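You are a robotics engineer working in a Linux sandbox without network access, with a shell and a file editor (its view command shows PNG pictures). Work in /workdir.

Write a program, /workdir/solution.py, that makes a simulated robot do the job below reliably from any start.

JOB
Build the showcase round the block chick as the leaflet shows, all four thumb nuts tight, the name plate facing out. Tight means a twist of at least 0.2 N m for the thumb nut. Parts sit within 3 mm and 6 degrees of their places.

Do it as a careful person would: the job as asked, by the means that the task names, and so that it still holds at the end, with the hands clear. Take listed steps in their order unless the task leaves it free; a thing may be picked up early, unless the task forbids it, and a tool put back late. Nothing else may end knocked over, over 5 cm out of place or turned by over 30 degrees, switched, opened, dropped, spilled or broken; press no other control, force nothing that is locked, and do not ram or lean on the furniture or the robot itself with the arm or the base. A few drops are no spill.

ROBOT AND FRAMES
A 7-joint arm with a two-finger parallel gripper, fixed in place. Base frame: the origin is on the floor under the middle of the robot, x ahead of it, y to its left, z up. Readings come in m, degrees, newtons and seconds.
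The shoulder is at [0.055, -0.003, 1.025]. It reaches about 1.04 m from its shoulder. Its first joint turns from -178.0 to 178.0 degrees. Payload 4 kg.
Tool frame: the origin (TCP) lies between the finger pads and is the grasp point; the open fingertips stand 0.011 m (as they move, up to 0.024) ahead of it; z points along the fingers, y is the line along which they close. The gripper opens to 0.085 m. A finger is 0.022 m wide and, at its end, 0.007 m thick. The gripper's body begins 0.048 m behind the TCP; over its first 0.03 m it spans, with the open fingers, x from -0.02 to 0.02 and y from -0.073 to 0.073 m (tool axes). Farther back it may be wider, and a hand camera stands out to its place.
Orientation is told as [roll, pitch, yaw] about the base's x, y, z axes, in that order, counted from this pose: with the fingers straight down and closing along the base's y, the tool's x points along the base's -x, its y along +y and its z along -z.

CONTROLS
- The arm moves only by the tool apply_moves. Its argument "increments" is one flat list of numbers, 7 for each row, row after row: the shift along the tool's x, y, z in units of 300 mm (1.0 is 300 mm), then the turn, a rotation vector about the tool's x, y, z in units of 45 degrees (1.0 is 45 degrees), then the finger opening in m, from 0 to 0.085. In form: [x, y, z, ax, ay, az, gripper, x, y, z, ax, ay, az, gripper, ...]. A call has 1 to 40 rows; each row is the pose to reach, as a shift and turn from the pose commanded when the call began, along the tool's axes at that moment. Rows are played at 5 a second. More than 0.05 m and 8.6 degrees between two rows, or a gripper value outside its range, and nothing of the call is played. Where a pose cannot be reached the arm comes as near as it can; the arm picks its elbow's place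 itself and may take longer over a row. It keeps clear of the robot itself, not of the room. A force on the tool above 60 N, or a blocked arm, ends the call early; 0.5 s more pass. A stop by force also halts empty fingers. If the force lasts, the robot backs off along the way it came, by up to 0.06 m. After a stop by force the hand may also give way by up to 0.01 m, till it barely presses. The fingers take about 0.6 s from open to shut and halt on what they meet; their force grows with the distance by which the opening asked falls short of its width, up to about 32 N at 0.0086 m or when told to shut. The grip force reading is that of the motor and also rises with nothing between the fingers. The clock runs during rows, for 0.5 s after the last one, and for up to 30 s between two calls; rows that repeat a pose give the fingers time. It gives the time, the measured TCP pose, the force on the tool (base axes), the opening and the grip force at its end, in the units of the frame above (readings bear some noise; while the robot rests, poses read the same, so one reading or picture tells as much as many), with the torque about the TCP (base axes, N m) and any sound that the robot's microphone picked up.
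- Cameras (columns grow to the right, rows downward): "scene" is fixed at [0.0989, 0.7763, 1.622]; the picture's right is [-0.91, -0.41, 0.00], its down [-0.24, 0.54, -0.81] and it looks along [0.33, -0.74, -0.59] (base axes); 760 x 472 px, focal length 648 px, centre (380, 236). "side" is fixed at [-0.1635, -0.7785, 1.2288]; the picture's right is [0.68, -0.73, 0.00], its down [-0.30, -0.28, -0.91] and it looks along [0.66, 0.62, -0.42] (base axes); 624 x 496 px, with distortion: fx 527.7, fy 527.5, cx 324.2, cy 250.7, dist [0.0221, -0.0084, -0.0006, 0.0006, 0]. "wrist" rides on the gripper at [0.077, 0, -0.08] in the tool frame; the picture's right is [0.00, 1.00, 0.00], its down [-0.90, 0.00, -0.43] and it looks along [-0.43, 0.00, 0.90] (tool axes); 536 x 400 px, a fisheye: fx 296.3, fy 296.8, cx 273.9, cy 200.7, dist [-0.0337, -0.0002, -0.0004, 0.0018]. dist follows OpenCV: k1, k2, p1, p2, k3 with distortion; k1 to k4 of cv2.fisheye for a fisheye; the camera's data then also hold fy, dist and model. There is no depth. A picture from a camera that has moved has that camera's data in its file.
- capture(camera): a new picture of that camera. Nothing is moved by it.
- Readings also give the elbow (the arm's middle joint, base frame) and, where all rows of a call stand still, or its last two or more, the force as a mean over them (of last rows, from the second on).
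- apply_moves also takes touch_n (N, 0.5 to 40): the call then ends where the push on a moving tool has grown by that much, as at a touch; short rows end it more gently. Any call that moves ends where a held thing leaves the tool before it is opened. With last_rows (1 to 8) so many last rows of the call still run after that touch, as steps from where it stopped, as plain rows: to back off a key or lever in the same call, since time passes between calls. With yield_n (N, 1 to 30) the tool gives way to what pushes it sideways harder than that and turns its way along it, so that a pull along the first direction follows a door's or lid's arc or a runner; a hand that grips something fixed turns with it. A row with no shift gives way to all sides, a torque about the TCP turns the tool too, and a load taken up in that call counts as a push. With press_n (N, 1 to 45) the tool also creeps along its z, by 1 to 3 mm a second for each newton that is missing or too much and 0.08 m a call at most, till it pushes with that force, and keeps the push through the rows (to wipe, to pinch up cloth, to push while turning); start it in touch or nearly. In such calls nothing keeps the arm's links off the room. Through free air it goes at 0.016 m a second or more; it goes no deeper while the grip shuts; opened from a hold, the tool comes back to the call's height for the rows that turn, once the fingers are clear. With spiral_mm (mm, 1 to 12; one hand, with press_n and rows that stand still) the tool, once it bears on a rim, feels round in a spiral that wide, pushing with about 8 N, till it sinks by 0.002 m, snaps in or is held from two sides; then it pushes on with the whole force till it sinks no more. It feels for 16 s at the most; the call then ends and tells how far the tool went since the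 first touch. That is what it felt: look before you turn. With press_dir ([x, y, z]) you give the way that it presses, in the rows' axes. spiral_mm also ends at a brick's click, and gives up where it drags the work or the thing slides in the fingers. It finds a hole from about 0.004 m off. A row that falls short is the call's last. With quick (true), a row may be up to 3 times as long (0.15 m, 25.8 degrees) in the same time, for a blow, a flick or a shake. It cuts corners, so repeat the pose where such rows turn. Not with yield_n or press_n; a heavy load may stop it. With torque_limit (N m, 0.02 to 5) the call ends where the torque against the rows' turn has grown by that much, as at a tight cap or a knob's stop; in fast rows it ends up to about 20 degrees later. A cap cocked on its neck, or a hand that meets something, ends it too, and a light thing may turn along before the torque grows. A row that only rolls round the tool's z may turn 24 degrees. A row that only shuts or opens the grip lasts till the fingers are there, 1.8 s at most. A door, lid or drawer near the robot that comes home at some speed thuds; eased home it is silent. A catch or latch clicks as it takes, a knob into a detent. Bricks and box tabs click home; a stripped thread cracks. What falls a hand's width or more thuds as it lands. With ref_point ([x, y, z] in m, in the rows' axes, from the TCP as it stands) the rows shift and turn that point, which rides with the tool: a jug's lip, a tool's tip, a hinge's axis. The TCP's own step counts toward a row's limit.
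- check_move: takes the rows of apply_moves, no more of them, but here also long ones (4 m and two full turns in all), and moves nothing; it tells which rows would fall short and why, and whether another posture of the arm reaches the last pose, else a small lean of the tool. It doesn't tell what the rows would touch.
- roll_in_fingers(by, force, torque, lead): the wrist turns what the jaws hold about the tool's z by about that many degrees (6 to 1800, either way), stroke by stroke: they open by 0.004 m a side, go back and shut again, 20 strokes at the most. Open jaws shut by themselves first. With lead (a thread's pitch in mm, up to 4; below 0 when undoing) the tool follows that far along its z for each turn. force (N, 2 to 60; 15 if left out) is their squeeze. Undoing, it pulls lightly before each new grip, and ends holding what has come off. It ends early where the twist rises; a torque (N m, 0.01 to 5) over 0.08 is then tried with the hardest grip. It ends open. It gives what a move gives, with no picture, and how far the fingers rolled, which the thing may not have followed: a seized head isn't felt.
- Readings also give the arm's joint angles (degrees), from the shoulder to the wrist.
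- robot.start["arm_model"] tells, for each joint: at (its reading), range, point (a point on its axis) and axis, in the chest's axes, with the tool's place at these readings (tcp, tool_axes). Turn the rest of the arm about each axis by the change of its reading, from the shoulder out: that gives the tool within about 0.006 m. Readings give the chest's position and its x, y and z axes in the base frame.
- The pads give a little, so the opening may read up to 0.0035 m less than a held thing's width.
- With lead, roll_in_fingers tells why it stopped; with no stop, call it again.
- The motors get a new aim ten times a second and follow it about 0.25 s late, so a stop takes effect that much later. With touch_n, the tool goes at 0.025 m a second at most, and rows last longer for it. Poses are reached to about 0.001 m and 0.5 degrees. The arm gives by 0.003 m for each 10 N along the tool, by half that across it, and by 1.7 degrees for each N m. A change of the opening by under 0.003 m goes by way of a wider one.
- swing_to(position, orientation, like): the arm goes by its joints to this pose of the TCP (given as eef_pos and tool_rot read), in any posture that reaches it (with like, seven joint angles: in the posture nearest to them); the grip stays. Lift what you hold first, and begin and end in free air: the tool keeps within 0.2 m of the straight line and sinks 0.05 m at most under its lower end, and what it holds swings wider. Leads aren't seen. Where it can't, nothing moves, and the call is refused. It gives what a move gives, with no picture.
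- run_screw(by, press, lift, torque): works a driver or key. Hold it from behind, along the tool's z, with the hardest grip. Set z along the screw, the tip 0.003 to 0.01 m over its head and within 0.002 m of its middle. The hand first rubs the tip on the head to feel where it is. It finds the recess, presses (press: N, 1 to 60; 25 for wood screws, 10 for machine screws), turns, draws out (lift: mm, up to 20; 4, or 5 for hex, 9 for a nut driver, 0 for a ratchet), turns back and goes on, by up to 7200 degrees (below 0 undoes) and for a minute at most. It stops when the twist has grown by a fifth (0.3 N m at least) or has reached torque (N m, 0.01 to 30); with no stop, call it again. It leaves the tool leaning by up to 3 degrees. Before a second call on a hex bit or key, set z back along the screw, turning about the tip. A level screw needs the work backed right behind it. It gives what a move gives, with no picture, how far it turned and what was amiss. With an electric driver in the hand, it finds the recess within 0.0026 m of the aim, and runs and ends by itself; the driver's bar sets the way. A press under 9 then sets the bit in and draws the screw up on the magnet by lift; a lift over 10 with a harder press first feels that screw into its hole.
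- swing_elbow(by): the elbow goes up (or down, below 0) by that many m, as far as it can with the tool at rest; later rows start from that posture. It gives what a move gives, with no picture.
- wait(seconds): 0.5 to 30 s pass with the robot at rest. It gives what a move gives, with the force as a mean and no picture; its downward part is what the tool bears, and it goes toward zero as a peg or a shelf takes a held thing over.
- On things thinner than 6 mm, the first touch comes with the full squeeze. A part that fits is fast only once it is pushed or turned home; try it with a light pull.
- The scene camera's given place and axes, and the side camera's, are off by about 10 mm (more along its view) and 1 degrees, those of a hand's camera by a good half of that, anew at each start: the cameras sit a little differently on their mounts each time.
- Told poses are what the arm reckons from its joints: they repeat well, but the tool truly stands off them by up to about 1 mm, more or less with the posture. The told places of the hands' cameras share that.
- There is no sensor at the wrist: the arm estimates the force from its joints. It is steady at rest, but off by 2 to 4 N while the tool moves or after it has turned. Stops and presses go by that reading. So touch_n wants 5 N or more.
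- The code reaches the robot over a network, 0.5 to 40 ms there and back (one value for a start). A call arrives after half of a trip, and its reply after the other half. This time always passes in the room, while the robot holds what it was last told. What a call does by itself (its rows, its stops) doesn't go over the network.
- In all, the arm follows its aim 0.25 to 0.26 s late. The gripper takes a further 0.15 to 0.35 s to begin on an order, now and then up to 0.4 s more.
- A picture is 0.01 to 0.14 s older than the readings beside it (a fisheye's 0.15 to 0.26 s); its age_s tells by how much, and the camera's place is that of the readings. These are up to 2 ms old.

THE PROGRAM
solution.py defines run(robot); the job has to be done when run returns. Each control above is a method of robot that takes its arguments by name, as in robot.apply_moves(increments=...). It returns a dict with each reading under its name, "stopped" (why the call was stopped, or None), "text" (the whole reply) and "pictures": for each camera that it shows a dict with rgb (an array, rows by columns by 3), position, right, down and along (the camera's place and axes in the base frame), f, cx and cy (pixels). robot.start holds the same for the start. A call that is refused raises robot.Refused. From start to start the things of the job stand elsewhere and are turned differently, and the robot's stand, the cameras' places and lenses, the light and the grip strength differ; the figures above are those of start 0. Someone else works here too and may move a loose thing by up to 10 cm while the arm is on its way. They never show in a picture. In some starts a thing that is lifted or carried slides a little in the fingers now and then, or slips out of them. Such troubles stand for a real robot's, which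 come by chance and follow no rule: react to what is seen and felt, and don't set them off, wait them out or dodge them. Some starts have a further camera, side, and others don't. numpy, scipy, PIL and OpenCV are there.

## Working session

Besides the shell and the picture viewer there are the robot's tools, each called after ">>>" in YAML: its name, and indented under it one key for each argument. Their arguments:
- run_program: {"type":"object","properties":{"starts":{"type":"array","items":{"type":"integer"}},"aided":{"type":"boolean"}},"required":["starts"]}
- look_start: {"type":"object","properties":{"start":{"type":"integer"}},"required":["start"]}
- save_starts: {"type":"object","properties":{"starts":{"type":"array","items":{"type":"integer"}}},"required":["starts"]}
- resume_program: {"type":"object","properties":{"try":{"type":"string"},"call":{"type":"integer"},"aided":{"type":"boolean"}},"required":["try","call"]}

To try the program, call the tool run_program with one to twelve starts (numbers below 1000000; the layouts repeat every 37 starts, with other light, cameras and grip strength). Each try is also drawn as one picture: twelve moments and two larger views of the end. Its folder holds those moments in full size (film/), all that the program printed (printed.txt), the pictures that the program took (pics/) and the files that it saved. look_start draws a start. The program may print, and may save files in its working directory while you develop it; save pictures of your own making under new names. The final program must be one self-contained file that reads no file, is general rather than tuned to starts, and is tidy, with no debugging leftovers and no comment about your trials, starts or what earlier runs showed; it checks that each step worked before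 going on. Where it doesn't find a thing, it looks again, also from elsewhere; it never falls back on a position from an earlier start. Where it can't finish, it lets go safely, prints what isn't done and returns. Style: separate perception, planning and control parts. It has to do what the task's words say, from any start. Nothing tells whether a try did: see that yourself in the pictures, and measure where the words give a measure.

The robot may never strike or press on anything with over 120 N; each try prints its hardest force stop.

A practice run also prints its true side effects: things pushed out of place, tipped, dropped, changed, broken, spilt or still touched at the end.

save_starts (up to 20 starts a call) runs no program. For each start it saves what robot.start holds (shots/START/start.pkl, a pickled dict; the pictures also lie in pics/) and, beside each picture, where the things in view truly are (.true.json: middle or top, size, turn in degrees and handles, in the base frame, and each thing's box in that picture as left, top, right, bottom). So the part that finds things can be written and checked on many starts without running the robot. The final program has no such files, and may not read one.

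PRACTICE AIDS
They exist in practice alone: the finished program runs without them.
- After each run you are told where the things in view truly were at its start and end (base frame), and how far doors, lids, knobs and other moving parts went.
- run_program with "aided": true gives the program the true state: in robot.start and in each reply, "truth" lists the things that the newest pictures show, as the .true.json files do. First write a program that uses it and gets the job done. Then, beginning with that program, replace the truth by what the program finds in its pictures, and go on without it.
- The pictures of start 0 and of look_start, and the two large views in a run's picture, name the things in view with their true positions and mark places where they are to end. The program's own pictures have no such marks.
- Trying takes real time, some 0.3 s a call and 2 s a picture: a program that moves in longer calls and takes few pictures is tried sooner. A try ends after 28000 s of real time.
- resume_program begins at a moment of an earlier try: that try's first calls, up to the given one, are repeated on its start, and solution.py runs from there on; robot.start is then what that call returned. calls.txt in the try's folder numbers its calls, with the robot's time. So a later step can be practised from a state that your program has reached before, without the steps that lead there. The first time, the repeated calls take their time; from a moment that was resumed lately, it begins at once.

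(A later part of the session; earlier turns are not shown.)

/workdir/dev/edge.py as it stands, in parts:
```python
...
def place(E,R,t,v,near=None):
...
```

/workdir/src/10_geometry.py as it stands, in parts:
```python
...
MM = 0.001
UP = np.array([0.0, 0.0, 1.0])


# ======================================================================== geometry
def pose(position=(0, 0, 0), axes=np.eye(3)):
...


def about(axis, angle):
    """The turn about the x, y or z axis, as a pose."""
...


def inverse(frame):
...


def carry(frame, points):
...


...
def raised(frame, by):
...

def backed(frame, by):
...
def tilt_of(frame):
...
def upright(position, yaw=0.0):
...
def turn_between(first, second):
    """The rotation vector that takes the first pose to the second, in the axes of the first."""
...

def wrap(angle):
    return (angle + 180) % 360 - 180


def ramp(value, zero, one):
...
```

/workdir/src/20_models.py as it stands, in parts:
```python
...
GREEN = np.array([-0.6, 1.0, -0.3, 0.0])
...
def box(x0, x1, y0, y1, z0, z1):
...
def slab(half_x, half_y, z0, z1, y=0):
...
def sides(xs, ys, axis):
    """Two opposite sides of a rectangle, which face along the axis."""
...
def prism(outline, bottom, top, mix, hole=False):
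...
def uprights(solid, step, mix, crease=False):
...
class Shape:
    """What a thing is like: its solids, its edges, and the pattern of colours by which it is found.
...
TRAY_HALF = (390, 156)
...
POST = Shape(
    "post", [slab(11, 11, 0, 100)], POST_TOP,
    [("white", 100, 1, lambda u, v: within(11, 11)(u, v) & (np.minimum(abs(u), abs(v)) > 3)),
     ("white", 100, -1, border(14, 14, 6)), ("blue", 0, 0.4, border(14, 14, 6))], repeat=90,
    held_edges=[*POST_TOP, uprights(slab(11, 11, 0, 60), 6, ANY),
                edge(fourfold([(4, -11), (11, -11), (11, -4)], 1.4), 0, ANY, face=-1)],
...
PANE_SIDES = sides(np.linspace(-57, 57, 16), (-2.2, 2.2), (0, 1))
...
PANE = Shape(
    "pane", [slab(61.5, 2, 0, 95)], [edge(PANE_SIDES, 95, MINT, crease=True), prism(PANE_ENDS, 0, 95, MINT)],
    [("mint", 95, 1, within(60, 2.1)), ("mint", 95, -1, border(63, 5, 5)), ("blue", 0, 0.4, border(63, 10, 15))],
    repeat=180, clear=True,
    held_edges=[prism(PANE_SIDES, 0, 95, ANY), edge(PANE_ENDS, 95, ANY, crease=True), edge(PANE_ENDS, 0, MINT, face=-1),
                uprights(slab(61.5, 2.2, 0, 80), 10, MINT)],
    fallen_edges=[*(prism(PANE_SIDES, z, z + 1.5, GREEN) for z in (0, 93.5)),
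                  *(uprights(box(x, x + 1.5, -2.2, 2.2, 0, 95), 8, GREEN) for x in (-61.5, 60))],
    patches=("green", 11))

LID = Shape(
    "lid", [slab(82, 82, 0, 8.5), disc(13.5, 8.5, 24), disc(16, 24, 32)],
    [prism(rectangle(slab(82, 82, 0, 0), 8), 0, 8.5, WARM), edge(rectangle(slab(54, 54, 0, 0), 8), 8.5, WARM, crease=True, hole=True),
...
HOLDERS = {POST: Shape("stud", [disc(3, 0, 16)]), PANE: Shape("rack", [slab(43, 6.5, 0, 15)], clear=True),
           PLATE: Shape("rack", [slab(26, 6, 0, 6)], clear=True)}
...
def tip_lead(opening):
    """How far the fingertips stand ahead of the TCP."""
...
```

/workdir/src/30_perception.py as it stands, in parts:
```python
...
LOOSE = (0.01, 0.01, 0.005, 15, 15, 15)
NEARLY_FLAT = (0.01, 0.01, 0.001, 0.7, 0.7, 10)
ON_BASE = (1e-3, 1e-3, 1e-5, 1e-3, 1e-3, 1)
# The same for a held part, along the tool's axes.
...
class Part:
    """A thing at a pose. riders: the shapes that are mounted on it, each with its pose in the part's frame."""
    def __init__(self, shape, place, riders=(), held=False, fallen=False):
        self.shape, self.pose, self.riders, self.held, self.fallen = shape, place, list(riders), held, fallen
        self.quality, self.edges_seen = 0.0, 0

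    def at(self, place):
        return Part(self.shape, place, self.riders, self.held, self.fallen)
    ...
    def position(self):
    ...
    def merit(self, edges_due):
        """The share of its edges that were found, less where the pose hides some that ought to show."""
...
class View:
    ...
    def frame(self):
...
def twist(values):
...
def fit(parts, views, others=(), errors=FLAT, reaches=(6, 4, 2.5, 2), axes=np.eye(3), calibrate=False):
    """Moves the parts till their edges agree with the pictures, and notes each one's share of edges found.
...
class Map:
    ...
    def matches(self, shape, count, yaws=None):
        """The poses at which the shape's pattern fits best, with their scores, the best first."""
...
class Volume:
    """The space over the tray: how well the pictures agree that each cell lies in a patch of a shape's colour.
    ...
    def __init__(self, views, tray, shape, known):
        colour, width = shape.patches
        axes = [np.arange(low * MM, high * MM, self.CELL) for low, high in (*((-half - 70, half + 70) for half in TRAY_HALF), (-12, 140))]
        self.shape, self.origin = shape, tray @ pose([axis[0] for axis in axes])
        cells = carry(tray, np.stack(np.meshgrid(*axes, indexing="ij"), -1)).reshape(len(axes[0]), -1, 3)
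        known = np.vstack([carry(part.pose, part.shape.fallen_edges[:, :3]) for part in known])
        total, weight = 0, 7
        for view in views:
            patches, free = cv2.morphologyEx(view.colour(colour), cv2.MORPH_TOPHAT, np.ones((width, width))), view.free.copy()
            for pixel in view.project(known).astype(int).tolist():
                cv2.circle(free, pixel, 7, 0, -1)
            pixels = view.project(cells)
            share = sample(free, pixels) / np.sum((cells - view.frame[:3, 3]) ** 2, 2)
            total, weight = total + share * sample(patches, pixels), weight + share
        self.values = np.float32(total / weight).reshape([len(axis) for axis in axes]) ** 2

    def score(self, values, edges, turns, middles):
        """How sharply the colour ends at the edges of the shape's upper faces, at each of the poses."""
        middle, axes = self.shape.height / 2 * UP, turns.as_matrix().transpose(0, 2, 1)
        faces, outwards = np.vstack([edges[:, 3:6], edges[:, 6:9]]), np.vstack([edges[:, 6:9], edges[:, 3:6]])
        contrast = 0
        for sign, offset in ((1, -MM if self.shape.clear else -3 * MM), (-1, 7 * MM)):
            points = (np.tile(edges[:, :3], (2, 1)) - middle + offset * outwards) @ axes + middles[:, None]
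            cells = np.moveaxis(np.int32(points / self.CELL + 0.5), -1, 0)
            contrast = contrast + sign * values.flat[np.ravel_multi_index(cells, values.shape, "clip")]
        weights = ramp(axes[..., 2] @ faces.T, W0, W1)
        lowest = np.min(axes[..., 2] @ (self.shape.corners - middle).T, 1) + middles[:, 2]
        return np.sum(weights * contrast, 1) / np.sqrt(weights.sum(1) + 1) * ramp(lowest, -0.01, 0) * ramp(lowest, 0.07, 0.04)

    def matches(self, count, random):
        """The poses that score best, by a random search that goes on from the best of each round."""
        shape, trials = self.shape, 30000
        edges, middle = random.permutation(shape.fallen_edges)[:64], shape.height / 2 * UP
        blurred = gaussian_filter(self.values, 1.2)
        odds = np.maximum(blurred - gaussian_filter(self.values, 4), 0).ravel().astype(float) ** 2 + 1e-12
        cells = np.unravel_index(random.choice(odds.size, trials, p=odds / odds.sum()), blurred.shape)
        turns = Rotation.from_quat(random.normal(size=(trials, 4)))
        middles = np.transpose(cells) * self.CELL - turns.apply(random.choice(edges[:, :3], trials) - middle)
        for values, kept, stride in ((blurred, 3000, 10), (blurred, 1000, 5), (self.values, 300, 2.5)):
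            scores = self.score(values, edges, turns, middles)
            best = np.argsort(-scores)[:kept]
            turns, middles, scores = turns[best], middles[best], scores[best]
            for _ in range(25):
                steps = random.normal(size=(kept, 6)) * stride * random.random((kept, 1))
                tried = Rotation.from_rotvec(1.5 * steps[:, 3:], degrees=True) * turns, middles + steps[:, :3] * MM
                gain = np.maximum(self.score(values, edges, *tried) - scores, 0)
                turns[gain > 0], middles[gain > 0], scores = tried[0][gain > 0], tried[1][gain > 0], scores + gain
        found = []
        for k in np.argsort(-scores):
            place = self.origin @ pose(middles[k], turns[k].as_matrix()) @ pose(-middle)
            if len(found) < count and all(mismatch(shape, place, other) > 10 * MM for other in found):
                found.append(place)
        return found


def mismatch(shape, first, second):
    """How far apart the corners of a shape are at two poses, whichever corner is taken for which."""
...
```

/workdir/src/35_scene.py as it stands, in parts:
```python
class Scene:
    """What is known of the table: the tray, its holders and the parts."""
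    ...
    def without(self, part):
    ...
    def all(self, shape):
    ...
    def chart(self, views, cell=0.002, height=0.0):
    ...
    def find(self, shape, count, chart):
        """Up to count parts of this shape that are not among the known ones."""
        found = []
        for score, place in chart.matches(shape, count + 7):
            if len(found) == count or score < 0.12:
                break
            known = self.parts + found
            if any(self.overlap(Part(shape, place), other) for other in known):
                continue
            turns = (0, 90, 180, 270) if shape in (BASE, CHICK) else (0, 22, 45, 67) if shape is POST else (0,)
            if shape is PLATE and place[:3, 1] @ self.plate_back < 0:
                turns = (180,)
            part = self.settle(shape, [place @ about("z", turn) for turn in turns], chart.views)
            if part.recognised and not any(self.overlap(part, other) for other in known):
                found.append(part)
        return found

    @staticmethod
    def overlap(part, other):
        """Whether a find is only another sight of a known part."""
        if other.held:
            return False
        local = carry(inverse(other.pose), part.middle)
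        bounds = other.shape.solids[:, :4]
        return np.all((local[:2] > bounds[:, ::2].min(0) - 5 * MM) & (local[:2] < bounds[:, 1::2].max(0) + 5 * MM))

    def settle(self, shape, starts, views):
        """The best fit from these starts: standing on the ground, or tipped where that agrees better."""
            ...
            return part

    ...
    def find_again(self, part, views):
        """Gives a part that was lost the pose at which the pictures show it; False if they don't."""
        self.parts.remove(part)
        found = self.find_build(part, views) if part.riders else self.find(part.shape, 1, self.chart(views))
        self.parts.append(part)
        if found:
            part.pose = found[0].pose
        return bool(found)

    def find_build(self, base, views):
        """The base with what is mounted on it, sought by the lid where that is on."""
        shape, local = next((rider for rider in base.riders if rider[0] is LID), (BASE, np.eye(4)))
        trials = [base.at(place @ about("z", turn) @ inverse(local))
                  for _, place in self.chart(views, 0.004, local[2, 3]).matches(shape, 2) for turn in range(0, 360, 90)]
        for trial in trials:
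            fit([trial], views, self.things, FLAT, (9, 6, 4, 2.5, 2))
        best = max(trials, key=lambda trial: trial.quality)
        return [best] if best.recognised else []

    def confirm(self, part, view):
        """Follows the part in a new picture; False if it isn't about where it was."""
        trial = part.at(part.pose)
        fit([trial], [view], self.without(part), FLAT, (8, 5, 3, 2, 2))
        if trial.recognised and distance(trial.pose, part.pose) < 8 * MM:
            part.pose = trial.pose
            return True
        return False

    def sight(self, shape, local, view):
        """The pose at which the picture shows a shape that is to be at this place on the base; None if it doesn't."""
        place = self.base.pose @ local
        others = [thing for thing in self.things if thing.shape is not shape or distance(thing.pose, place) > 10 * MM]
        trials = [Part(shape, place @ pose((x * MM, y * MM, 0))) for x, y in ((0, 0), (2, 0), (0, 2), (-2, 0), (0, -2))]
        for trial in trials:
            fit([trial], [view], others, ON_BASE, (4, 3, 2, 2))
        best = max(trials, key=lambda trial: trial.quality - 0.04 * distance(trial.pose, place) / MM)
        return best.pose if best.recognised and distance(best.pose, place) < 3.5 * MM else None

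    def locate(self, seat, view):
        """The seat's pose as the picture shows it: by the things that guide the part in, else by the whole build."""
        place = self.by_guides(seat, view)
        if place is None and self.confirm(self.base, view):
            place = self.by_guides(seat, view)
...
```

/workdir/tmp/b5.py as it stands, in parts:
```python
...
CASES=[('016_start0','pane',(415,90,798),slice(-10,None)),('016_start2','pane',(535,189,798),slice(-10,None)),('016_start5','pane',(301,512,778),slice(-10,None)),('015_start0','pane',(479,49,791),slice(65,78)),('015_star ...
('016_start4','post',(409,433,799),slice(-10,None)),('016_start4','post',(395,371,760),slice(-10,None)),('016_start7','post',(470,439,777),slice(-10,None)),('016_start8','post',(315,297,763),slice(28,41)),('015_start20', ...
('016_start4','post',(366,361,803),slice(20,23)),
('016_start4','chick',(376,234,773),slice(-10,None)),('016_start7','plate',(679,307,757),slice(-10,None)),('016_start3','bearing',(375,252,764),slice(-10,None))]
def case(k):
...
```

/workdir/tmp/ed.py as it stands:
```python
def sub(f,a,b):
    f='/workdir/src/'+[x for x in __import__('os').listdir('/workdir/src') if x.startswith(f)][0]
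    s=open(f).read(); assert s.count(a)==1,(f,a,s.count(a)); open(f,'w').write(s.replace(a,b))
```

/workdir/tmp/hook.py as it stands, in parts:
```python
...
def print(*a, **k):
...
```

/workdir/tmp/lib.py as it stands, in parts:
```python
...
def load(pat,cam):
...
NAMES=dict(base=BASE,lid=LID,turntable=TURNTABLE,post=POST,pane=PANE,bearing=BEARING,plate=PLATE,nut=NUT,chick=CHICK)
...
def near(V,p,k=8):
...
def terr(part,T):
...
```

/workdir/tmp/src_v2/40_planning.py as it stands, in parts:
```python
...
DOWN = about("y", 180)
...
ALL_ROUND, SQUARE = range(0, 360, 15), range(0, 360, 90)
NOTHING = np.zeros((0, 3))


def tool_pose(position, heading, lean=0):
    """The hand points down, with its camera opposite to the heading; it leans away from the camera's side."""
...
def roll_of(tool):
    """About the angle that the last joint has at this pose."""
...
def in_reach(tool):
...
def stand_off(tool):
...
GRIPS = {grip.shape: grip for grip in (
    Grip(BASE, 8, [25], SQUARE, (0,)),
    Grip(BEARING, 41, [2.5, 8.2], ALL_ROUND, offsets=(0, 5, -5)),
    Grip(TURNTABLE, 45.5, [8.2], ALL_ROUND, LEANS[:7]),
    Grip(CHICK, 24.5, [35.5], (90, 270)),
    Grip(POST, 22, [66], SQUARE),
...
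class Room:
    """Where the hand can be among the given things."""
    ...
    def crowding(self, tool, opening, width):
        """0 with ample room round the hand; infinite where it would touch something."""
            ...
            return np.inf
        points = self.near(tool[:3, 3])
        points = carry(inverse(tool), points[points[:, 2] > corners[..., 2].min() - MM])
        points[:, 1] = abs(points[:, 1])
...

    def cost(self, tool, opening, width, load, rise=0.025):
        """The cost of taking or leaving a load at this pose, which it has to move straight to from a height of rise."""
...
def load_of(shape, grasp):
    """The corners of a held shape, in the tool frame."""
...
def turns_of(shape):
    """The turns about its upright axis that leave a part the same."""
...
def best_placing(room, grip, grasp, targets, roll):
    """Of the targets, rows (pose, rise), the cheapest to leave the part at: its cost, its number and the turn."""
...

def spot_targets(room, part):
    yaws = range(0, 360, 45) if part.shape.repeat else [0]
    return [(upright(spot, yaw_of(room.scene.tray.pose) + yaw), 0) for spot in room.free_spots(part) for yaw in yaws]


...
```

View /workdir/start0/pics/000_scene.png

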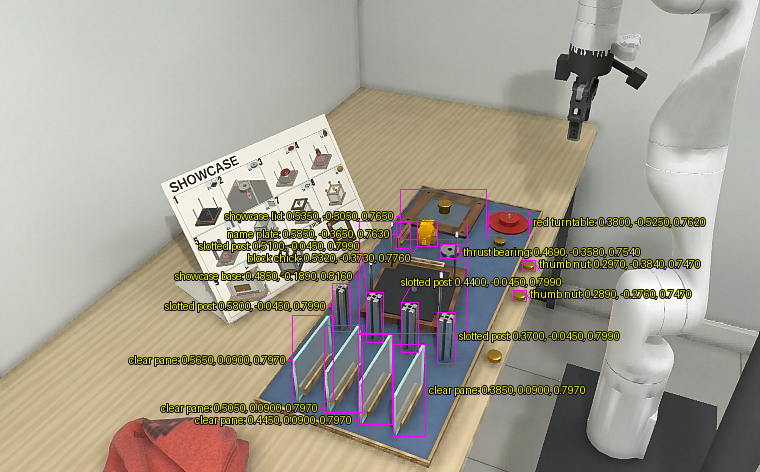

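```bash
cd /workdir && cat > tmp/b8.py <<'EOF'
import sys; a=sys.argv[1:]; sys.argv=sys.argv[:1]
exec(open('tmp/b5.py').read())
def make(t=1.5,y=2.2,hx=61.5,z0=0,h=95,mix=GREEN):
    S=sides(np.linspace(-55,55,10),(-y,y),(0,1))
    E=[prism(S,z0,z0+t,mix),prism(S,h-t,h,mix),uprights(box(-hx,-hx+t,-y,y,4,91),11,mix),uprights(box(hx-t,hx,-y,y,4,91),11,mix)]
    return Shape('pane',[slab(61.5,2,0,95)],E,repeat=180,clear=True)
def truepose(t,sc,V,sh):
    best=None
    for s in (1,-1):
        m=upright(t['centre'],t['yaw'])@about('x',s*t['tilt'])@pose([0,0,-0.0475]); p=Part(sh,m); fit([p],V,sc.things,LOOSE,(5,3,2,2))
        if best is None or p.quality>best.quality: best=p
    return best
C=[case(k) for k in (0,1,2,3,4)]
print([round(c[0].tray.position[2]*1000,1) for c in C])
for name,sh in [('t1.5',make()),('t1',make(1)),('t.5',make(.5)),('t1 62',make(1,hx=62,z0=-.5,h=95.5)),('t1.5 62',make(1.5,hx=62,z0=-.5,h=95.5)),('t1 y2.5',make(1,2.5)),('t1 y1.9',make(1,1.9))]:
    out=[]
    for sc,V,_,c,T,tilt in C:
        for t in T:
            if 'pane' in t['name'] and t['tilt']>10:
                p=truepose(t,sc,V,sh); out.append(f"{np.round((p.middle-t['centre'])*1000,1)} q{p.quality:.2f}")
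    print(name,'   ',' | '.join(out))
EOF
OMP_NUM_THREADS=1 python3 tmp/b8.py
```

```text
[np.float64(749.3), np.float64(750.1), np.float64(749.5), np.float64(749.3), np.float64(749.3)]
t1.5     [0.5 0.9 2.3] q0.71 | [-1.7  0.8  2.8] q0.60 | [ 1.8 -0.2  2.5] q0.64 | [ 0.8 -0.1  2.6] q0.85 | [1.1 1.3 3.2] q0.71 | [1.  1.9 1.7] q0.74
t1     [0.4 1.2 1.9] q0.72 | [-1.6  1.1  2.6] q0.62 | [ 1.6 -0.   2.2] q0.67 | [0.7 0.  2.1] q0.84 | [1.  1.6 2.8] q0.73 | [0.9 2.3 1.5] q0.75
t.5     [0.3 1.4 1.6] q0.69 | [-1.4  1.4  2.3] q0.63 | [1.6 0.1 2.1] q0.68 | [0.5 0.1 1.7] q0.84 | [1.  1.9 2.5] q0.71 | [0.9 2.8 0.9] q0.75
t1 62     [0.  1.7 0.6] q0.73 | [-1.4  1.6  1.5] q0.63 | [1.1 0.  0.8] q0.67 | [0.5 0.2 0.8] q0.85 | [0.9 2.  1.5] q0.71 | [ 0.8  3.1 -0. ] q0.74
t1.5 62     [0.1 1.5 1. ] q0.72 | [-1.4  1.3  1.6] q0.61 | [ 1.3 -0.   1.2] q0.64 | [0.6 0.1 1.2] q0.86 | [1.  1.7 1.8] q0.70 | [0.9 2.7 0.3] q0.74
t1 y2.5     [0.3 1.2 1.7] q0.72 | [-1.6  1.1  2.4] q0.61 | [ 1.6 -0.1  1.9] q0.62 | [0.7 0.  1.8] q0.84 | [1.1 1.5 2.3] q0.70 | [1.  2.4 0.9] q0.73
t1 y1.9     [0.4 1.2 2.1] q0.71 | [-1.6  1.1  3. ] q0.63 | [1.7 0.  2.4] q0.68 | [ 0.7 -0.   2.3] q0.87 | [1.  1.6 3.3] q0.73 | [0.9 2.2 2.2] q0.77
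```

```bash
cd /workdir && cat > tmp/e1.py <<'EOF'
exec(open('tmp/ed.py').read())
sub('10','''UP = np.array([0.0, 0.0, 1.0])
''','''UP = np.array([0.0, 0.0, 1.0])
RANDOM = np.random.default_rng(0)
''')
sub('10','''def wrap(angle):''','''def pivoted(frame, turn, point):
    """The pose, turned in its own axes about a point of its own frame."""
    return frame @ pose(point) @ turn @ pose(-np.asarray(point))


def wrap(angle):''')
sub('20','''    fallen_edges=[*(prism(PANE_SIDES, z, z + 1.5, GREEN) for z in (0, 93.5)),
                  *(uprights(box(x, x + 1.5, -2.2, 2.2, 0, 95), 8, GREEN) for x in (-61.5, 60))],''',
'''    fallen_edges=[*(prism(PANE_SIDES, z, z + 1, GREEN) for z in (-0.5, 94.5)),
                  *(uprights(box(x, x + 1, -2.2, 2.2, 0, 95), 8, GREEN) for x in (-62, 61))],''')
sub('30','ramp(axes[..., 2] @ faces.T, W0, W1)','ramp(axes[..., 2] @ faces.T, *((-0.6, 0.3) if self.shape.clear else (0.2, 0.8)))')
sub('30','''        axes = [np.arange(low * MM, high * MM, self.CELL) for low, high in (*((-half - 70, half + 70) for half in TRAY_HALF), (-12, 140))]
''','''        bounds = (-TRAY_HALF[0] - 70, TRAY_HALF[0] + 70), (-TRAY_HALF[1] - 70, TRAY_HALF[1] + 45), (-12, 140)
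        axes = [np.arange(low * MM, high * MM, self.CELL) for low, high in bounds]
''')
sub('30','''    def matches(self, count, random):''','''    def matches(self, count):''')
s=open('src/30_perception.py').read()
s=s.replace('random.permutation','RANDOM.permutation').replace('random.choice','RANDOM.choice').replace('random.normal','RANDOM.normal').replace('random.random','RANDOM.random')
open('src/30_perception.py','w').write(s)
sub('35','''        self.parts.remove(part)
        found = self.find_build(part, views) if part.riders else self.find(part.shape, 1, self.chart(views))
        self.parts.append(part)
        if found:
            part.pose = found[0].pose
        return bool(found)
''','''        self.parts.remove(part)
        if part.riders:
            found = self.find_build(part, views)
        elif part.shape.patches:
            found = self.find_tall(part, views)
        else:
            found = self.find(part.shape, 1, self.chart(views))
        self.parts.append(part)
        if found:
            part.pose, part.fallen = found[0].pose, found[0].fallen
        return bool(found)

    def find_tall(self, lost, views):
        """A post or a pane: one that stands or, given many pictures, one that leans or lies anyhow."""
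        def tried(place, errors=LOOSE, reaches=(8, 5, 3, 2, 2)):
            part = Part(shape, place, fallen=True)
            fit([part], views, self.things, errors, reaches)
            return part

        def best_of(parts):
            edges_due = 0.8 * max(part.edges_seen for part in parts)
            return max(parts, key=lambda part: part.merit(edges_due))

        shape, thorough = lost.shape, len(views) > 5
        for pane in self.all(PANE) if thorough and shape is PANE else []:
            pane.pose = best_of([tried(pane.pose @ about("x", lean), IN_RACK, (3, 2, 2)) for lean in (0, 4, -4)]).pose
        standing = self.find(shape, 1, self.chart(views))
        starts = [part.pose for part in standing]
        if thorough:
            tips = [about("z", turn) @ about("x", 22) @ about("z", spin - turn) for turn in range(0, 360, 45) for spin in (0, 45)]
            tops = [place for _, place in self.chart(views).matches(shape, 8) if shape is POST and not self.taken(Part(shape, place))]
            starts += [pivoted(place, tip, shape.height * UP) for place in tops[:1] for tip in tips]
            starts += Volume(views, self.tray.pose, shape, [each for part in self.parts for each in part.members]).matches(6)
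        if not starts:
            return []
        best = best_of([tried(place) for place in starts])
        for _ in range(12 * thorough):
            nudge = twist(RANDOM.normal(size=6) * np.repeat([3 * MM, 0.07], 3))
            best = best_of([best, tried(pivoted(best.pose, nudge, shape.height / 2 * UP), reaches=(5, 3, 2, 2))])
        ends = [best.pose, pivoted(best.pose, about("x", 180), shape.height / 2 * UP)]
        best.pose = min(ends, key=lambda place: np.linalg.norm((place[:3, 3] - lost.foot) * (1, 1, 8)))
        if standing and mismatch(shape, standing[0].pose, best.pose) < 8 * MM:
            return standing
        return [best] if thorough and best.quality > 0.5 else []

    def taken(self, part, others=()):
        """Whether a find is only another sight of a known part."""
        return any(self.overlap(part, other) for other in [*self.parts, *others])
''')
sub('35','''            known = self.parts + found
            if any(self.overlap(Part(shape, place), other) for other in known):
                continue''','''            if self.taken(Part(shape, place), found):
                continue''')
sub('35','''not any(self.overlap(part, other) for other in known):''','''not self.taken(part, found):''')
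sub('35','''    @staticmethod
    def overlap(part, other):
        """Whether a find is only another sight of a known part."""
        if other.held:
            return False
        local = carry(inverse(other.pose), part.middle)
        bounds = other.shape.solids[:, :4]
        return np.all((local[:2] > bounds[:, ::2].min(0) - 5 * MM) & (local[:2] < bounds[:, 1::2].max(0) + 5 * MM))
''','''    def taken(self, part, found=()):
        """Whether a find is only another sight of a known part."""
        for other in [*self.parts, *found]:
            local, bounds = carry(inverse(other.pose), part.middle)[:2], other.shape.solids[:, :4]
            if not other.held and np.all((local > bounds[:, ::2].min(0) - 5 * MM) & (local < bounds[:, 1::2].max(0) + 5 * MM)):
                return True
        return False
''')
sub('35','''
    def taken(self, part, others=()):
        """Whether a find is only another sight of a known part."""
        return any(self.overlap(part, other) for other in [*self.parts, *others])
''','')
sub('30','''ON_BASE = ''','''IN_RACK = (0.003, 0.003, 3e-4, 1, 1, 0.5)
ON_BASE = ''')
sub('30','''        self.quality, self.edges_seen = 0.0, 0
''','''        self.quality, self.edges_seen = 0.0, 0
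        self.foot = place[:3, 3]  # where it last stood
''')
EOF
python3 tmp/e1.py; cat > tmp/b7.py <<'EOF'
import sys; a=sys.argv[1:]; sys.argv=sys.argv[:1]
exec(open('tmp/b5.py').read())
for k in map(int,a[0].split(',')):
    sc,V,sh,c,T,tilt=case(k); t0=time.time()
    if k==5: sc.parts.append(Part(POST,Volume(V,sc.tray.pose,POST,sc.parts).matches(1)[0],fallen=True))
    for p in sc.all(PANE): p.pose=raised(p.pose,sc.tray.position[2]-p.position[2])
    p=Part(sh,upright([c[0],c[1],0.749])); sc.parts.append(p)
    ok=sc.find_again(p,V)
    print(k,CASES[k][:3],tilt,len(V),f'{time.time()-t0:.0f}s',ok,p.fallen,np.round((p.middle-c)*1000,1),f'tilt {tilt_of(p.pose):.0f}',[f'{tilt_of(q.pose):.0f}/{terr(q,T)[1]}' for q in sc.all(PANE)])
    if ok: pickle.dump(dict(tray=sc.tray.pose,parts=[(q.shape.name,q.pose,q.fallen,q is p) for q in sc.parts],holders=[([s.name for s in HOLDERS if HOLDERS[s] is h.shape][0],h.pose) for h in sc.holders]),open(f'tmp/case{k}.pkl','wb'))
EOF
OMP_NUM_THREADS=1 python3 tmp/b7.py 0,1,2,3,4,5 > tmp/o1 & OMP_NUM_THREADS=1 python3 tmp/b7.py 7,8,9,10,11,12 > tmp/o2; wait; cat tmp/o1 tmp/o2
```

```text
0 ('016_start0', 'pane', (415, 90, 798)) [42] 10 7s True True [0.1 1.7 0.6] tilt 41 ['4/4', '0/0', '0/0', '41/42']
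1 ('016_start2', 'pane', (535, 189, 798)) [42] 10 7s True True [-4.3  1.4  4.9] tilt 44 ['0/0', '0/0', '4/4', '44/42']
2 ('016_start5', 'pane', (301, 512, 778)) [55] 10 7s True True [0.5 0.2 0.9] tilt 55 ['4/4', '4/3', '55/55']
3 ('015_start0', 'pane', (479, 49, 791)) [31] 13 9s True True [1.  2.  1.7] tilt 31 ['4/0', '3/4', '1/0', '31/31']
4 ('015_start0', 'pane', (479, 49, 791)) [31] 3 1s False False [0.  0.  5.5] tilt 0 ['0/0', '0/4', '0/0', '0/31']
5 ('016_start4', 'post', (409, 433, 799)) [20] 10 8s True True [2.9 1.5 6.7] tilt 22 ['0/0', '0/0', '0/0', '0/0']
7 ('016_start7', 'post', (470, 439, 777)) [68] 10 7s True True [ 2.3 -0.9  2.2] tilt 68 ['0/0', '0/0', '0/0', '0/0']
8 ('016_start8', 'post', (315, 297, 763)) [86] 13 8s True True [ 0.2 -0.1  0. ] tilt 87 ['0/0', '0/0', '0/0', '0/0']
9 ('015_start20', 'post', (435, 171, 760)) [90] 13 9s True True [-0.3 -1.8 -0.4] tilt 90 ['0/0', '0/0', '0/0', '0/0']
10 ('015_start20', 'post', (435, 171, 760)) [90] 3 1s False False [ 0.  0. 39.] tilt 0 ['0/0', '0/0', '0/0', '0/0']
11 ('016_start1', 'post', (458, 369, 799)) [0] 10 7s True False [-0.3 -0.2  0.5] tilt 0 ['0/0', '0/0', '0/0', '0/0']
12 ('016_start4', 'post', (366, 361, 803)) [32] 3 0s False False [ 0.  0. -4.] tilt 0 ['0/0', '0/0', '0/0', '0/0']
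```

```bash
cd /workdir && cat > tmp/e1.py <<'EOF'
exec(open('tmp/ed.py').read())
sub('20','''
LID = Shape(''','''PANE_RIM = Shape("rim", [slab(64, 4.5, z - 3, z + 3) for z in (0, 95)] + [box(x - 3, x + 3, -4.5, 4.5, 0, 95) for x in (-61, 61)])

LID = Shape(''')
sub('35','''            fit([part], views, self.things, errors, reaches)
            return part

        def best_of''','''            fit([part], views, self.things + rims, errors, reaches)
            return part

        def best_of''')
sub('35','''        shape, thorough = lost.shape, len(views) > 5
''','''        shape, thorough, rims = lost.shape, len(views) > 5, []
''')
sub('35','''        standing = self.find(shape, 1, self.chart(views))
''','''        rims = [Part(PANE_RIM, pane.pose) for pane in self.all(PANE)]
        standing = self.find(shape, 1, self.chart(views))
''')
EOF
python3 tmp/e1.py; OMP_NUM_THREADS=1 python3 tmp/b7.py 0,1,1 > tmp/o1 & OMP_NUM_THREADS=1 python3 tmp/b7.py 2,3,5 > tmp/o2; wait; cat tmp/o1 tmp/o2
```

```text
0 ('016_start0', 'pane', (415, 90, 798)) [42] 10 9s True True [0.1 1.6 0.7] tilt 41 ['4/4', '0/0', '0/0', '41/42']
1 ('016_start2', 'pane', (535, 189, 798)) [42] 10 9s True True [-1.4  1.6  1.5] tilt 41 ['0/0', '0/0', '4/4', '41/42']
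1 ('016_start2', 'pane', (535, 189, 798)) [42] 10 9s True True [-1.4  1.6  1.5] tilt 41 ['0/0', '0/0', '4/4', '41/42']
2 ('016_start5', 'pane', (301, 512, 778)) [55] 10 9s True True [0.5 0.2 0.8] tilt 55 ['4/4', '4/3', '55/55']
3 ('015_start0', 'pane', (479, 49, 791)) [31] 13 11s True True [1.  2.1 1.7] tilt 31 ['4/0', '3/4', '1/0', '31/31']
5 ('016_start4', 'post', (409, 433, 799)) [20] 10 12s True True [ 0.5 -1.7  3.7] tilt 28 ['0/0', '0/0', '0/0', '0/0']
```

```bash
cd /workdir && cat > tmp/e1.py <<'EOF'
exec(open('tmp/ed.py').read())
sub('40','''NOTHING = np.zeros((0, 3))
''','''STEEPEST = 62  # the most that the hand tilts to pick up a fallen part
NOTHING = np.zeros((0, 3))
PAD = np.array([(x, 0, z) for x in range(-10, 11, 2) for z in range(-35, 0, 2)]) * MM  # a point for each 4 square mm, from the tip
''')
sub('40','''        points = self.near(tool[:3, 3])
''','''        points = self.near(backed(tool, 0.1)[:3, 3])
''')
sub('40','''def spot_targets(room, part):
    yaws''','''def pinch(grip, figures):
    """A way to take a fallen part, from five figures between -1 and 1: where round its outline the fingers cross it,
    their lean, how deep they go, how far askew to its faces they come, and how wide they open.

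    Gives the price, the tool's pose in the part's frame before and after the part has come round to the pads, and the opening.
    """
    shape, half = grip.shape, grip.shape.solids[0, 1]
    along, lean, depth, askew, play = figures * (half + 0.05, STEEPEST, 15 * MM, 50 * shape.clear, 12 * MM) + (0, 0, 20 * MM, 0, 22 * MM)
    tips = backed(tool_pose((np.clip(along, -half, half), 0, shape.height - max(0, abs(along) - half)), 0, lean), -depth)
    pad = carry(tips, PAD)
    bearing = PAD[(abs(pad[:, 0]) < half) & (pad[:, 2] < shape.height)]
    if len(bearing) < 25:
        return np.inf, tips, tips, 0
    price = 7 * ramp(len(bearing), 110, 25) ** 2 + 0.04 * abs(askew) + 0.03 * abs(lean)
    lead = tip_lead(grip.width)
    return price, backed(pivoted(tips, about("x", askew), bearing.mean(0)), lead), backed(tips, lead), grip.width + play


def best_pinch(scene, part, targets, roll):
    """The cheapest way found to stand a fallen part up at one of the targets: the pose that it is taken to have,
    the grasps before and after it has come round, and the opening; None if there is no way."""
    grip, room, itself, everything = GRIPS[part.shape], Room(scene, scene.without(part)), Room(scene, [part]), Room(scene, scene.things)
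    places = [(price, end @ turn) for turn in turns_of(part.shape)
              for price, end in ((0, part.pose), (2, pivoted(part.pose, about("x", 180), part.shape.height / 2 * UP)))]

    def costs(price, place, figures):
        more, before, after, opening = pinch(grip, figures)
        tool = place @ before
        tilt = tilt_of(tool @ DOWN)
        yield price + more + 0.03 * tilt + 2 * ramp(tilt, 45, STEEPEST) + 4 * ramp(abs(roll_of(tool)), 110, 170) if tilt < STEEPEST else np.inf
        yield itself.crowding(tool, opening, opening)
        yield room.cost(tool, opening, grip.width, load_of(part.shape, before))
        yield from (0.3 * everything.crowding(raised(stand_off(tool), rise), opening, opening) for rise in (0, 0.03, 0.06))
        yield best_placing(room, grip, after, targets, roll_of(tool))[0]

    best = []
    for trial in range(16000):
        if best and trial > 12000:
            _, k, figures = best[RANDOM.integers(len(best))]
            figures = np.clip(figures + RANDOM.normal(size=5) * 0.2 * RANDOM.random(), -1, 1)
        else:
            k, figures = RANDOM.integers(len(places)), RANDOM.uniform(-1, 1, 5)
        total, bound = 0, best[-1][0] if len(best) == 8 else np.inf
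        if all((total := total + cost) < bound for cost in costs(*places[k], figures)):
            best = sorted([*best, (total, k, figures)], key=lambda option: option[0])[:8]
    best_pinch.cost = best[0][0] if best else None
    return (places[best[0][1]][1], *pinch(grip, best[0][2])[1:]) if best else None


def spot_targets(room, part):
    """Where a part can be left: a pane in an empty rack, another part on a free spot."""
    if part.shape is PANE:
        others = [pane.middle for pane in room.scene.all(PANE) if pane is not part]
        return [(holder.pose, 0.02) for holder in room.scene.holders if holder.shape is HOLDERS[PANE]
                and all(np.linalg.norm((middle - holder.position)[:2]) > 0.04 for middle in others)]
    yaws''')
EOF
python3 tmp/e1.py; cat > tmp/c1.py <<'EOF'
exec(open('tmp/lib.py').read())
SH={s.name:s for s in NAMES.values()}
def loadcase(k):
    d=pickle.load(open(f'tmp/case{k}.pkl','rb')); sc=Scene(d['tray'])
    for n,p,f,me in d['parts']:
        sc.parts.append(Part(SH[n],p,fallen=f))
        if me: part=sc.parts[-1]
    sc.holders=[Part(HOLDERS[SH[n]],p) for n,p in d['holders']]
    return sc,part
def plan(sc,part,tag):
    t0=time.time(); targets=spot_targets(Room(sc,sc.without(part)),part)
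    r=best_pinch(sc,part,targets,0)
    if r is None: print(tag,'NONE',len(targets),f'{time.time()-t0:.0f}s'); return
    place,b,af,o=r; tool=place@b; tip=backed(af,-tip_lead(GRIPS[part.shape].width)); pad=carry(tip,PAD); n=((abs(pad[:,0])<part.shape.solids[0,1])&(pad[:,2]<part.shape.height)).sum()
    print(tag,f'cost {best_pinch.cost:.1f} tip',tip[:3,3]*1000,f'lean {tilt_of(af@DOWN):.0f} askew {np.linalg.norm(turn_between(b,af)):.0f} tilt {tilt_of(tool@DOWN):.0f} roll {roll_of(tool):.0f} open {o*1000:.0f} area {n*4} flip {place[:3,2]@part.pose[:3,2]<0}',f'{time.time()-t0:.0f}s')
for a in sys.argv[1].split(','):
    if a.isdigit(): plan(*loadcase(int(a)),a)
    else:
        sc,part=loadcase(0); sc.parts=[p for p in sc.parts if p.shape is not PANE or p is part]
        racks=sorted([h for h in sc.holders if h.shape is HOLDERS[PANE]],key=lambda h:np.linalg.norm(h.position)); R=racks[{'a':1,'b':0,'c':3}[a]].pose
        if R[:3,1]@R[:3,3]<0: R=R@about('z',180)
        part.pose={'a':R@pose((0,-0.004,0.017))@about('x',-90),'b':R@pose((0,0.002,0.017))@about('x',97),'c':R@pose((0,0.012,0.002))@about('x',-83)}[a]
        plan(sc,part,a)
EOF
OMP_NUM_THREADS=1 python3 tmp/c1.py 0,1,2,3,a,b > tmp/o1 & OMP_NUM_THREADS=1 python3 tmp/c1.py c,5,7,8,9 > tmp/o2; wait; cat tmp/o1 tmp/o2
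```

```text
0 cost 4.5 tip [-46.25   0.    34.41] lean 55 askew 31 tilt 45 roll 19 open 37 area 412 flip False 6s
1 cost 5.0 tip [-50.83   0.    34.14] lean 44 askew 33 tilt 36 roll 25 open 36 area 352 flip False 7s
2 cost 1.9 tip [-23.31   0.    74.94] lean 0 askew 10 tilt 45 roll 97 open 38 area 440 flip False 7s
3 cost 1.0 tip [61.5   0.   54.92] lean 0 askew 0 tilt 31 roll 89 open 38 area 420 flip False 3s
a NONE 4 2s
b cost 13.7 tip [-59.04   0.    85.75] lean 9 askew 50 tilt 33 roll -98 open 26 area 112 flip True 4s
c cost 31.6 tip [-55.84   0.    66.45] lean 62 askew 50 tilt 37 roll -134 open 31 area 144 flip False 5s
5 cost 1.1 tip [ 1.69  0.   40.74] lean 28 askew 0 tilt 1 roll -5 open 48 area 432 flip False 15s
7 cost 2.1 tip [ 4.17  0.   79.54] lean 30 askew 0 tilt 39 roll 110 open 44 area 440 flip False 8s
8 NONE 24 2s
9 cost 3.3 tip [ 3.19  0.   66.44] lean 62 askew 0 tilt 28 roll -29 open 44 area 356 flip False 7s
```

```bash
cd /workdir && cat > tmp/e1.py <<'EOF'
exec(open('tmp/ed.py').read())
s=open('src/40_planning.py').read()
a=s.index('    shape, half = grip.shape, grip.shape.solids[0, 1]'); b=s.index('def best_pinch')
new='''    shape, half, lead = grip.shape, grip.shape.solids[0, 1], tip_lead(grip.width)
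    along, lean, askew = figures[:3] * (half + 0.05, STEEPEST, 60 * shape.clear)
    depth, play = np.interp(figures[3], (-1, 0, 1), (0.006, 0.014, 0.034)), np.interp(figures[4], (-1, 0, 1), (0.005, 0.013, 0.03))
    crossing = tool_pose((np.clip(along, -half, half), 0, shape.height - max(0, abs(along) - half)), 0, lean)
    slant = np.radians(askew)
    before = crossing @ about("x", askew) @ pose((0, depth * np.tan(slant) / 2, depth - lead))
    after = backed(crossing, lead - depth * (1 + 1 / np.cos(slant)) / 2)
    pad = carry(backed(after, -lead), PAD)
    bearing = np.sum((abs(pad[:, 0]) < half) & (pad[:, 2] < shape.height))
    price = 7 * ramp(bearing, 110, 25) ** 2 + 0.1 * abs(askew) + 0.03 * abs(lean) if bearing > 25 else np.inf
    return price, before, after, grip.width / np.cos(slant) + depth * abs(np.tan(slant)) + play


'''
s=s[:a]+new+s[b:]
s=s.replace("their lean, how deep they go, how far askew to its faces they come, and how wide they open.","their lean, how far askew to its faces they come, how deep they go, and how wide they open.")
open('src/40_planning.py','w').write(s)
EOF
python3 tmp/e1.py; OMP_NUM_THREADS=1 python3 tmp/c1.py 0,1,2,3,a,b > tmp/o1 & OMP_NUM_THREADS=1 python3 tmp/c1.py c,5,7,8,9 > tmp/o2; wait; cat tmp/o1 tmp/o2
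cat > tmp/c2.py <<'EOF'
import sys; sys.argv=['',''];
exec(open('tmp/c1.py').read().split('for a in sys.argv')[0])
sc,part=loadcase(8); L=inverse(sc.tray.pose)@part.pose; print(L[:3,3]*1000,L[:3,:3])
for p in sc.parts: print(p.shape.name,carry(inverse(sc.tray.pose),p.position)*1000)
EOF
python3 tmp/c2.py
```

```text
0 cost 6.2 tip [-47.5    0.    34.42] lean 53 askew 28 tilt 45 roll 21 open 34 area 392 flip False 7s
1 cost 7.1 tip [-50.79   0.    34.11] lean 45 askew 15 tilt 46 roll 28 open 25 area 352 flip False 9s
2 cost 2.5 tip [-8.87  0.   68.4 ] lean 0 askew 10 tilt 45 roll 99 open 36 area 572 flip False 6s
3 cost 0.9 tip [56.17  0.   66.74] lean 0 askew 0 tilt 31 roll 88 open 30 area 448 flip False 3s
a cost 10.5 tip [45.1  0.  83.9] lean 26 askew 60 tilt 30 roll 67 open 34 area 276 flip False 4s
b cost 11.9 tip [-61.53   0.    75.82] lean 0 askew 60 tilt 23 roll 71 open 41 area 220 flip True 3s
c cost 24.4 tip [-48.95   0.    72.75] lean 62 askew 60 tilt 27 roll -139 open 45 area 316 flip False 7s
5 cost 1.1 tip [ 1.58  0.   40.75] lean 28 askew 0 tilt 1 roll -5 open 48 area 436 flip False 16s
7 cost 2.1 tip [ 4.4   0.   79.45] lean 30 askew 0 tilt 39 roll 110 open 38 area 440 flip False 9s
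8 NONE 24 2s
9 cost 3.2 tip [ 3.32  0.   66.42] lean 62 askew 0 tilt 28 roll -29 open 40 area 360 flip False 6s
[-55.52 -92.07  11.18] [[ 1.   -0.04  0.08]
 [ 0.08  0.05 -1.  ]
 [ 0.03  1.    0.06]]
base [ 0.59 40.6   0.  ]
nut [-71.29 167.48  -5.73]
nut [-230.04 -188.07   -9.  ]
nut [-306.6  -188.85   -9.  ]
nut [ -96.35 -187.18   -9.  ]
bearing [208.59 -61.45  -0.06]
turntable [311.1  -94.75  -0.56]
chick [ -13.21 -138.54   -0.06]
lid [290.69  60.12  -0.06]
post [ 68.69 109.76  17.94]
pane [-304.79  -89.41    0.  ]
post [-67.07 109.84  17.94]
pane [-304.04  -29.31    0.  ]
pane [-304.71   30.8     0.  ]
post [-168.9   105.67   -0.06]
pane [-303.97   90.9     0.  ]
name plate [150.72 109.71  -0.06]
post [-55.52 -92.07  11.18]
```

```bash
cd /workdir && cat > tmp/c2.py <<'EOF'
import sys; sys.argv=['',''];
exec(open('tmp/c1.py').read().split('for a in sys.argv')[0])
import collections
sc,part=loadcase(8); print(part.position, part.middle)
grip=GRIPS[POST]; room,itself=Room(sc,sc.without(part)),Room(sc,[part]); C=collections.Counter()
for k in range(20000):
    flip=RANDOM.integers(2); place=pivoted(part.pose,about('x',180*flip),0.05*UP)@about('z',90*RANDOM.integers(4))
    pr,b,af,o=pinch(grip,RANDOM.uniform(-1,1,5)); tool=place@b
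    r='price' if pr==np.inf else 'tilt' if tilt_of(tool@DOWN)>62 else 'self' if itself.crowding(tool,o,o)==np.inf else 'room' if room.crowding(tool,o,0.022)==np.inf else 'reach' if not in_reach(tool) else 'cost' if room.cost(tool,o,0.022,load_of(POST,b))==np.inf else 'ok'
    C[flip,r]+=1
print(sorted(C.items()))
EOF
python3 tmp/c2.py
```

```text
[0.35 0.33 0.76] [0.32 0.3  0.76]
[((np.int64(0), 'price'), 246), ((np.int64(0), 'reach'), 277), ((np.int64(0), 'room'), 392), ((np.int64(0), 'self'), 823), ((np.int64(0), 'tilt'), 8245), ((np.int64(1), 'price'), 202), ((np.int64(1), 'room'), 286), ((np.int64(1), 'self'), 922), ((np.int64(1), 'tilt'), 8607)]
```

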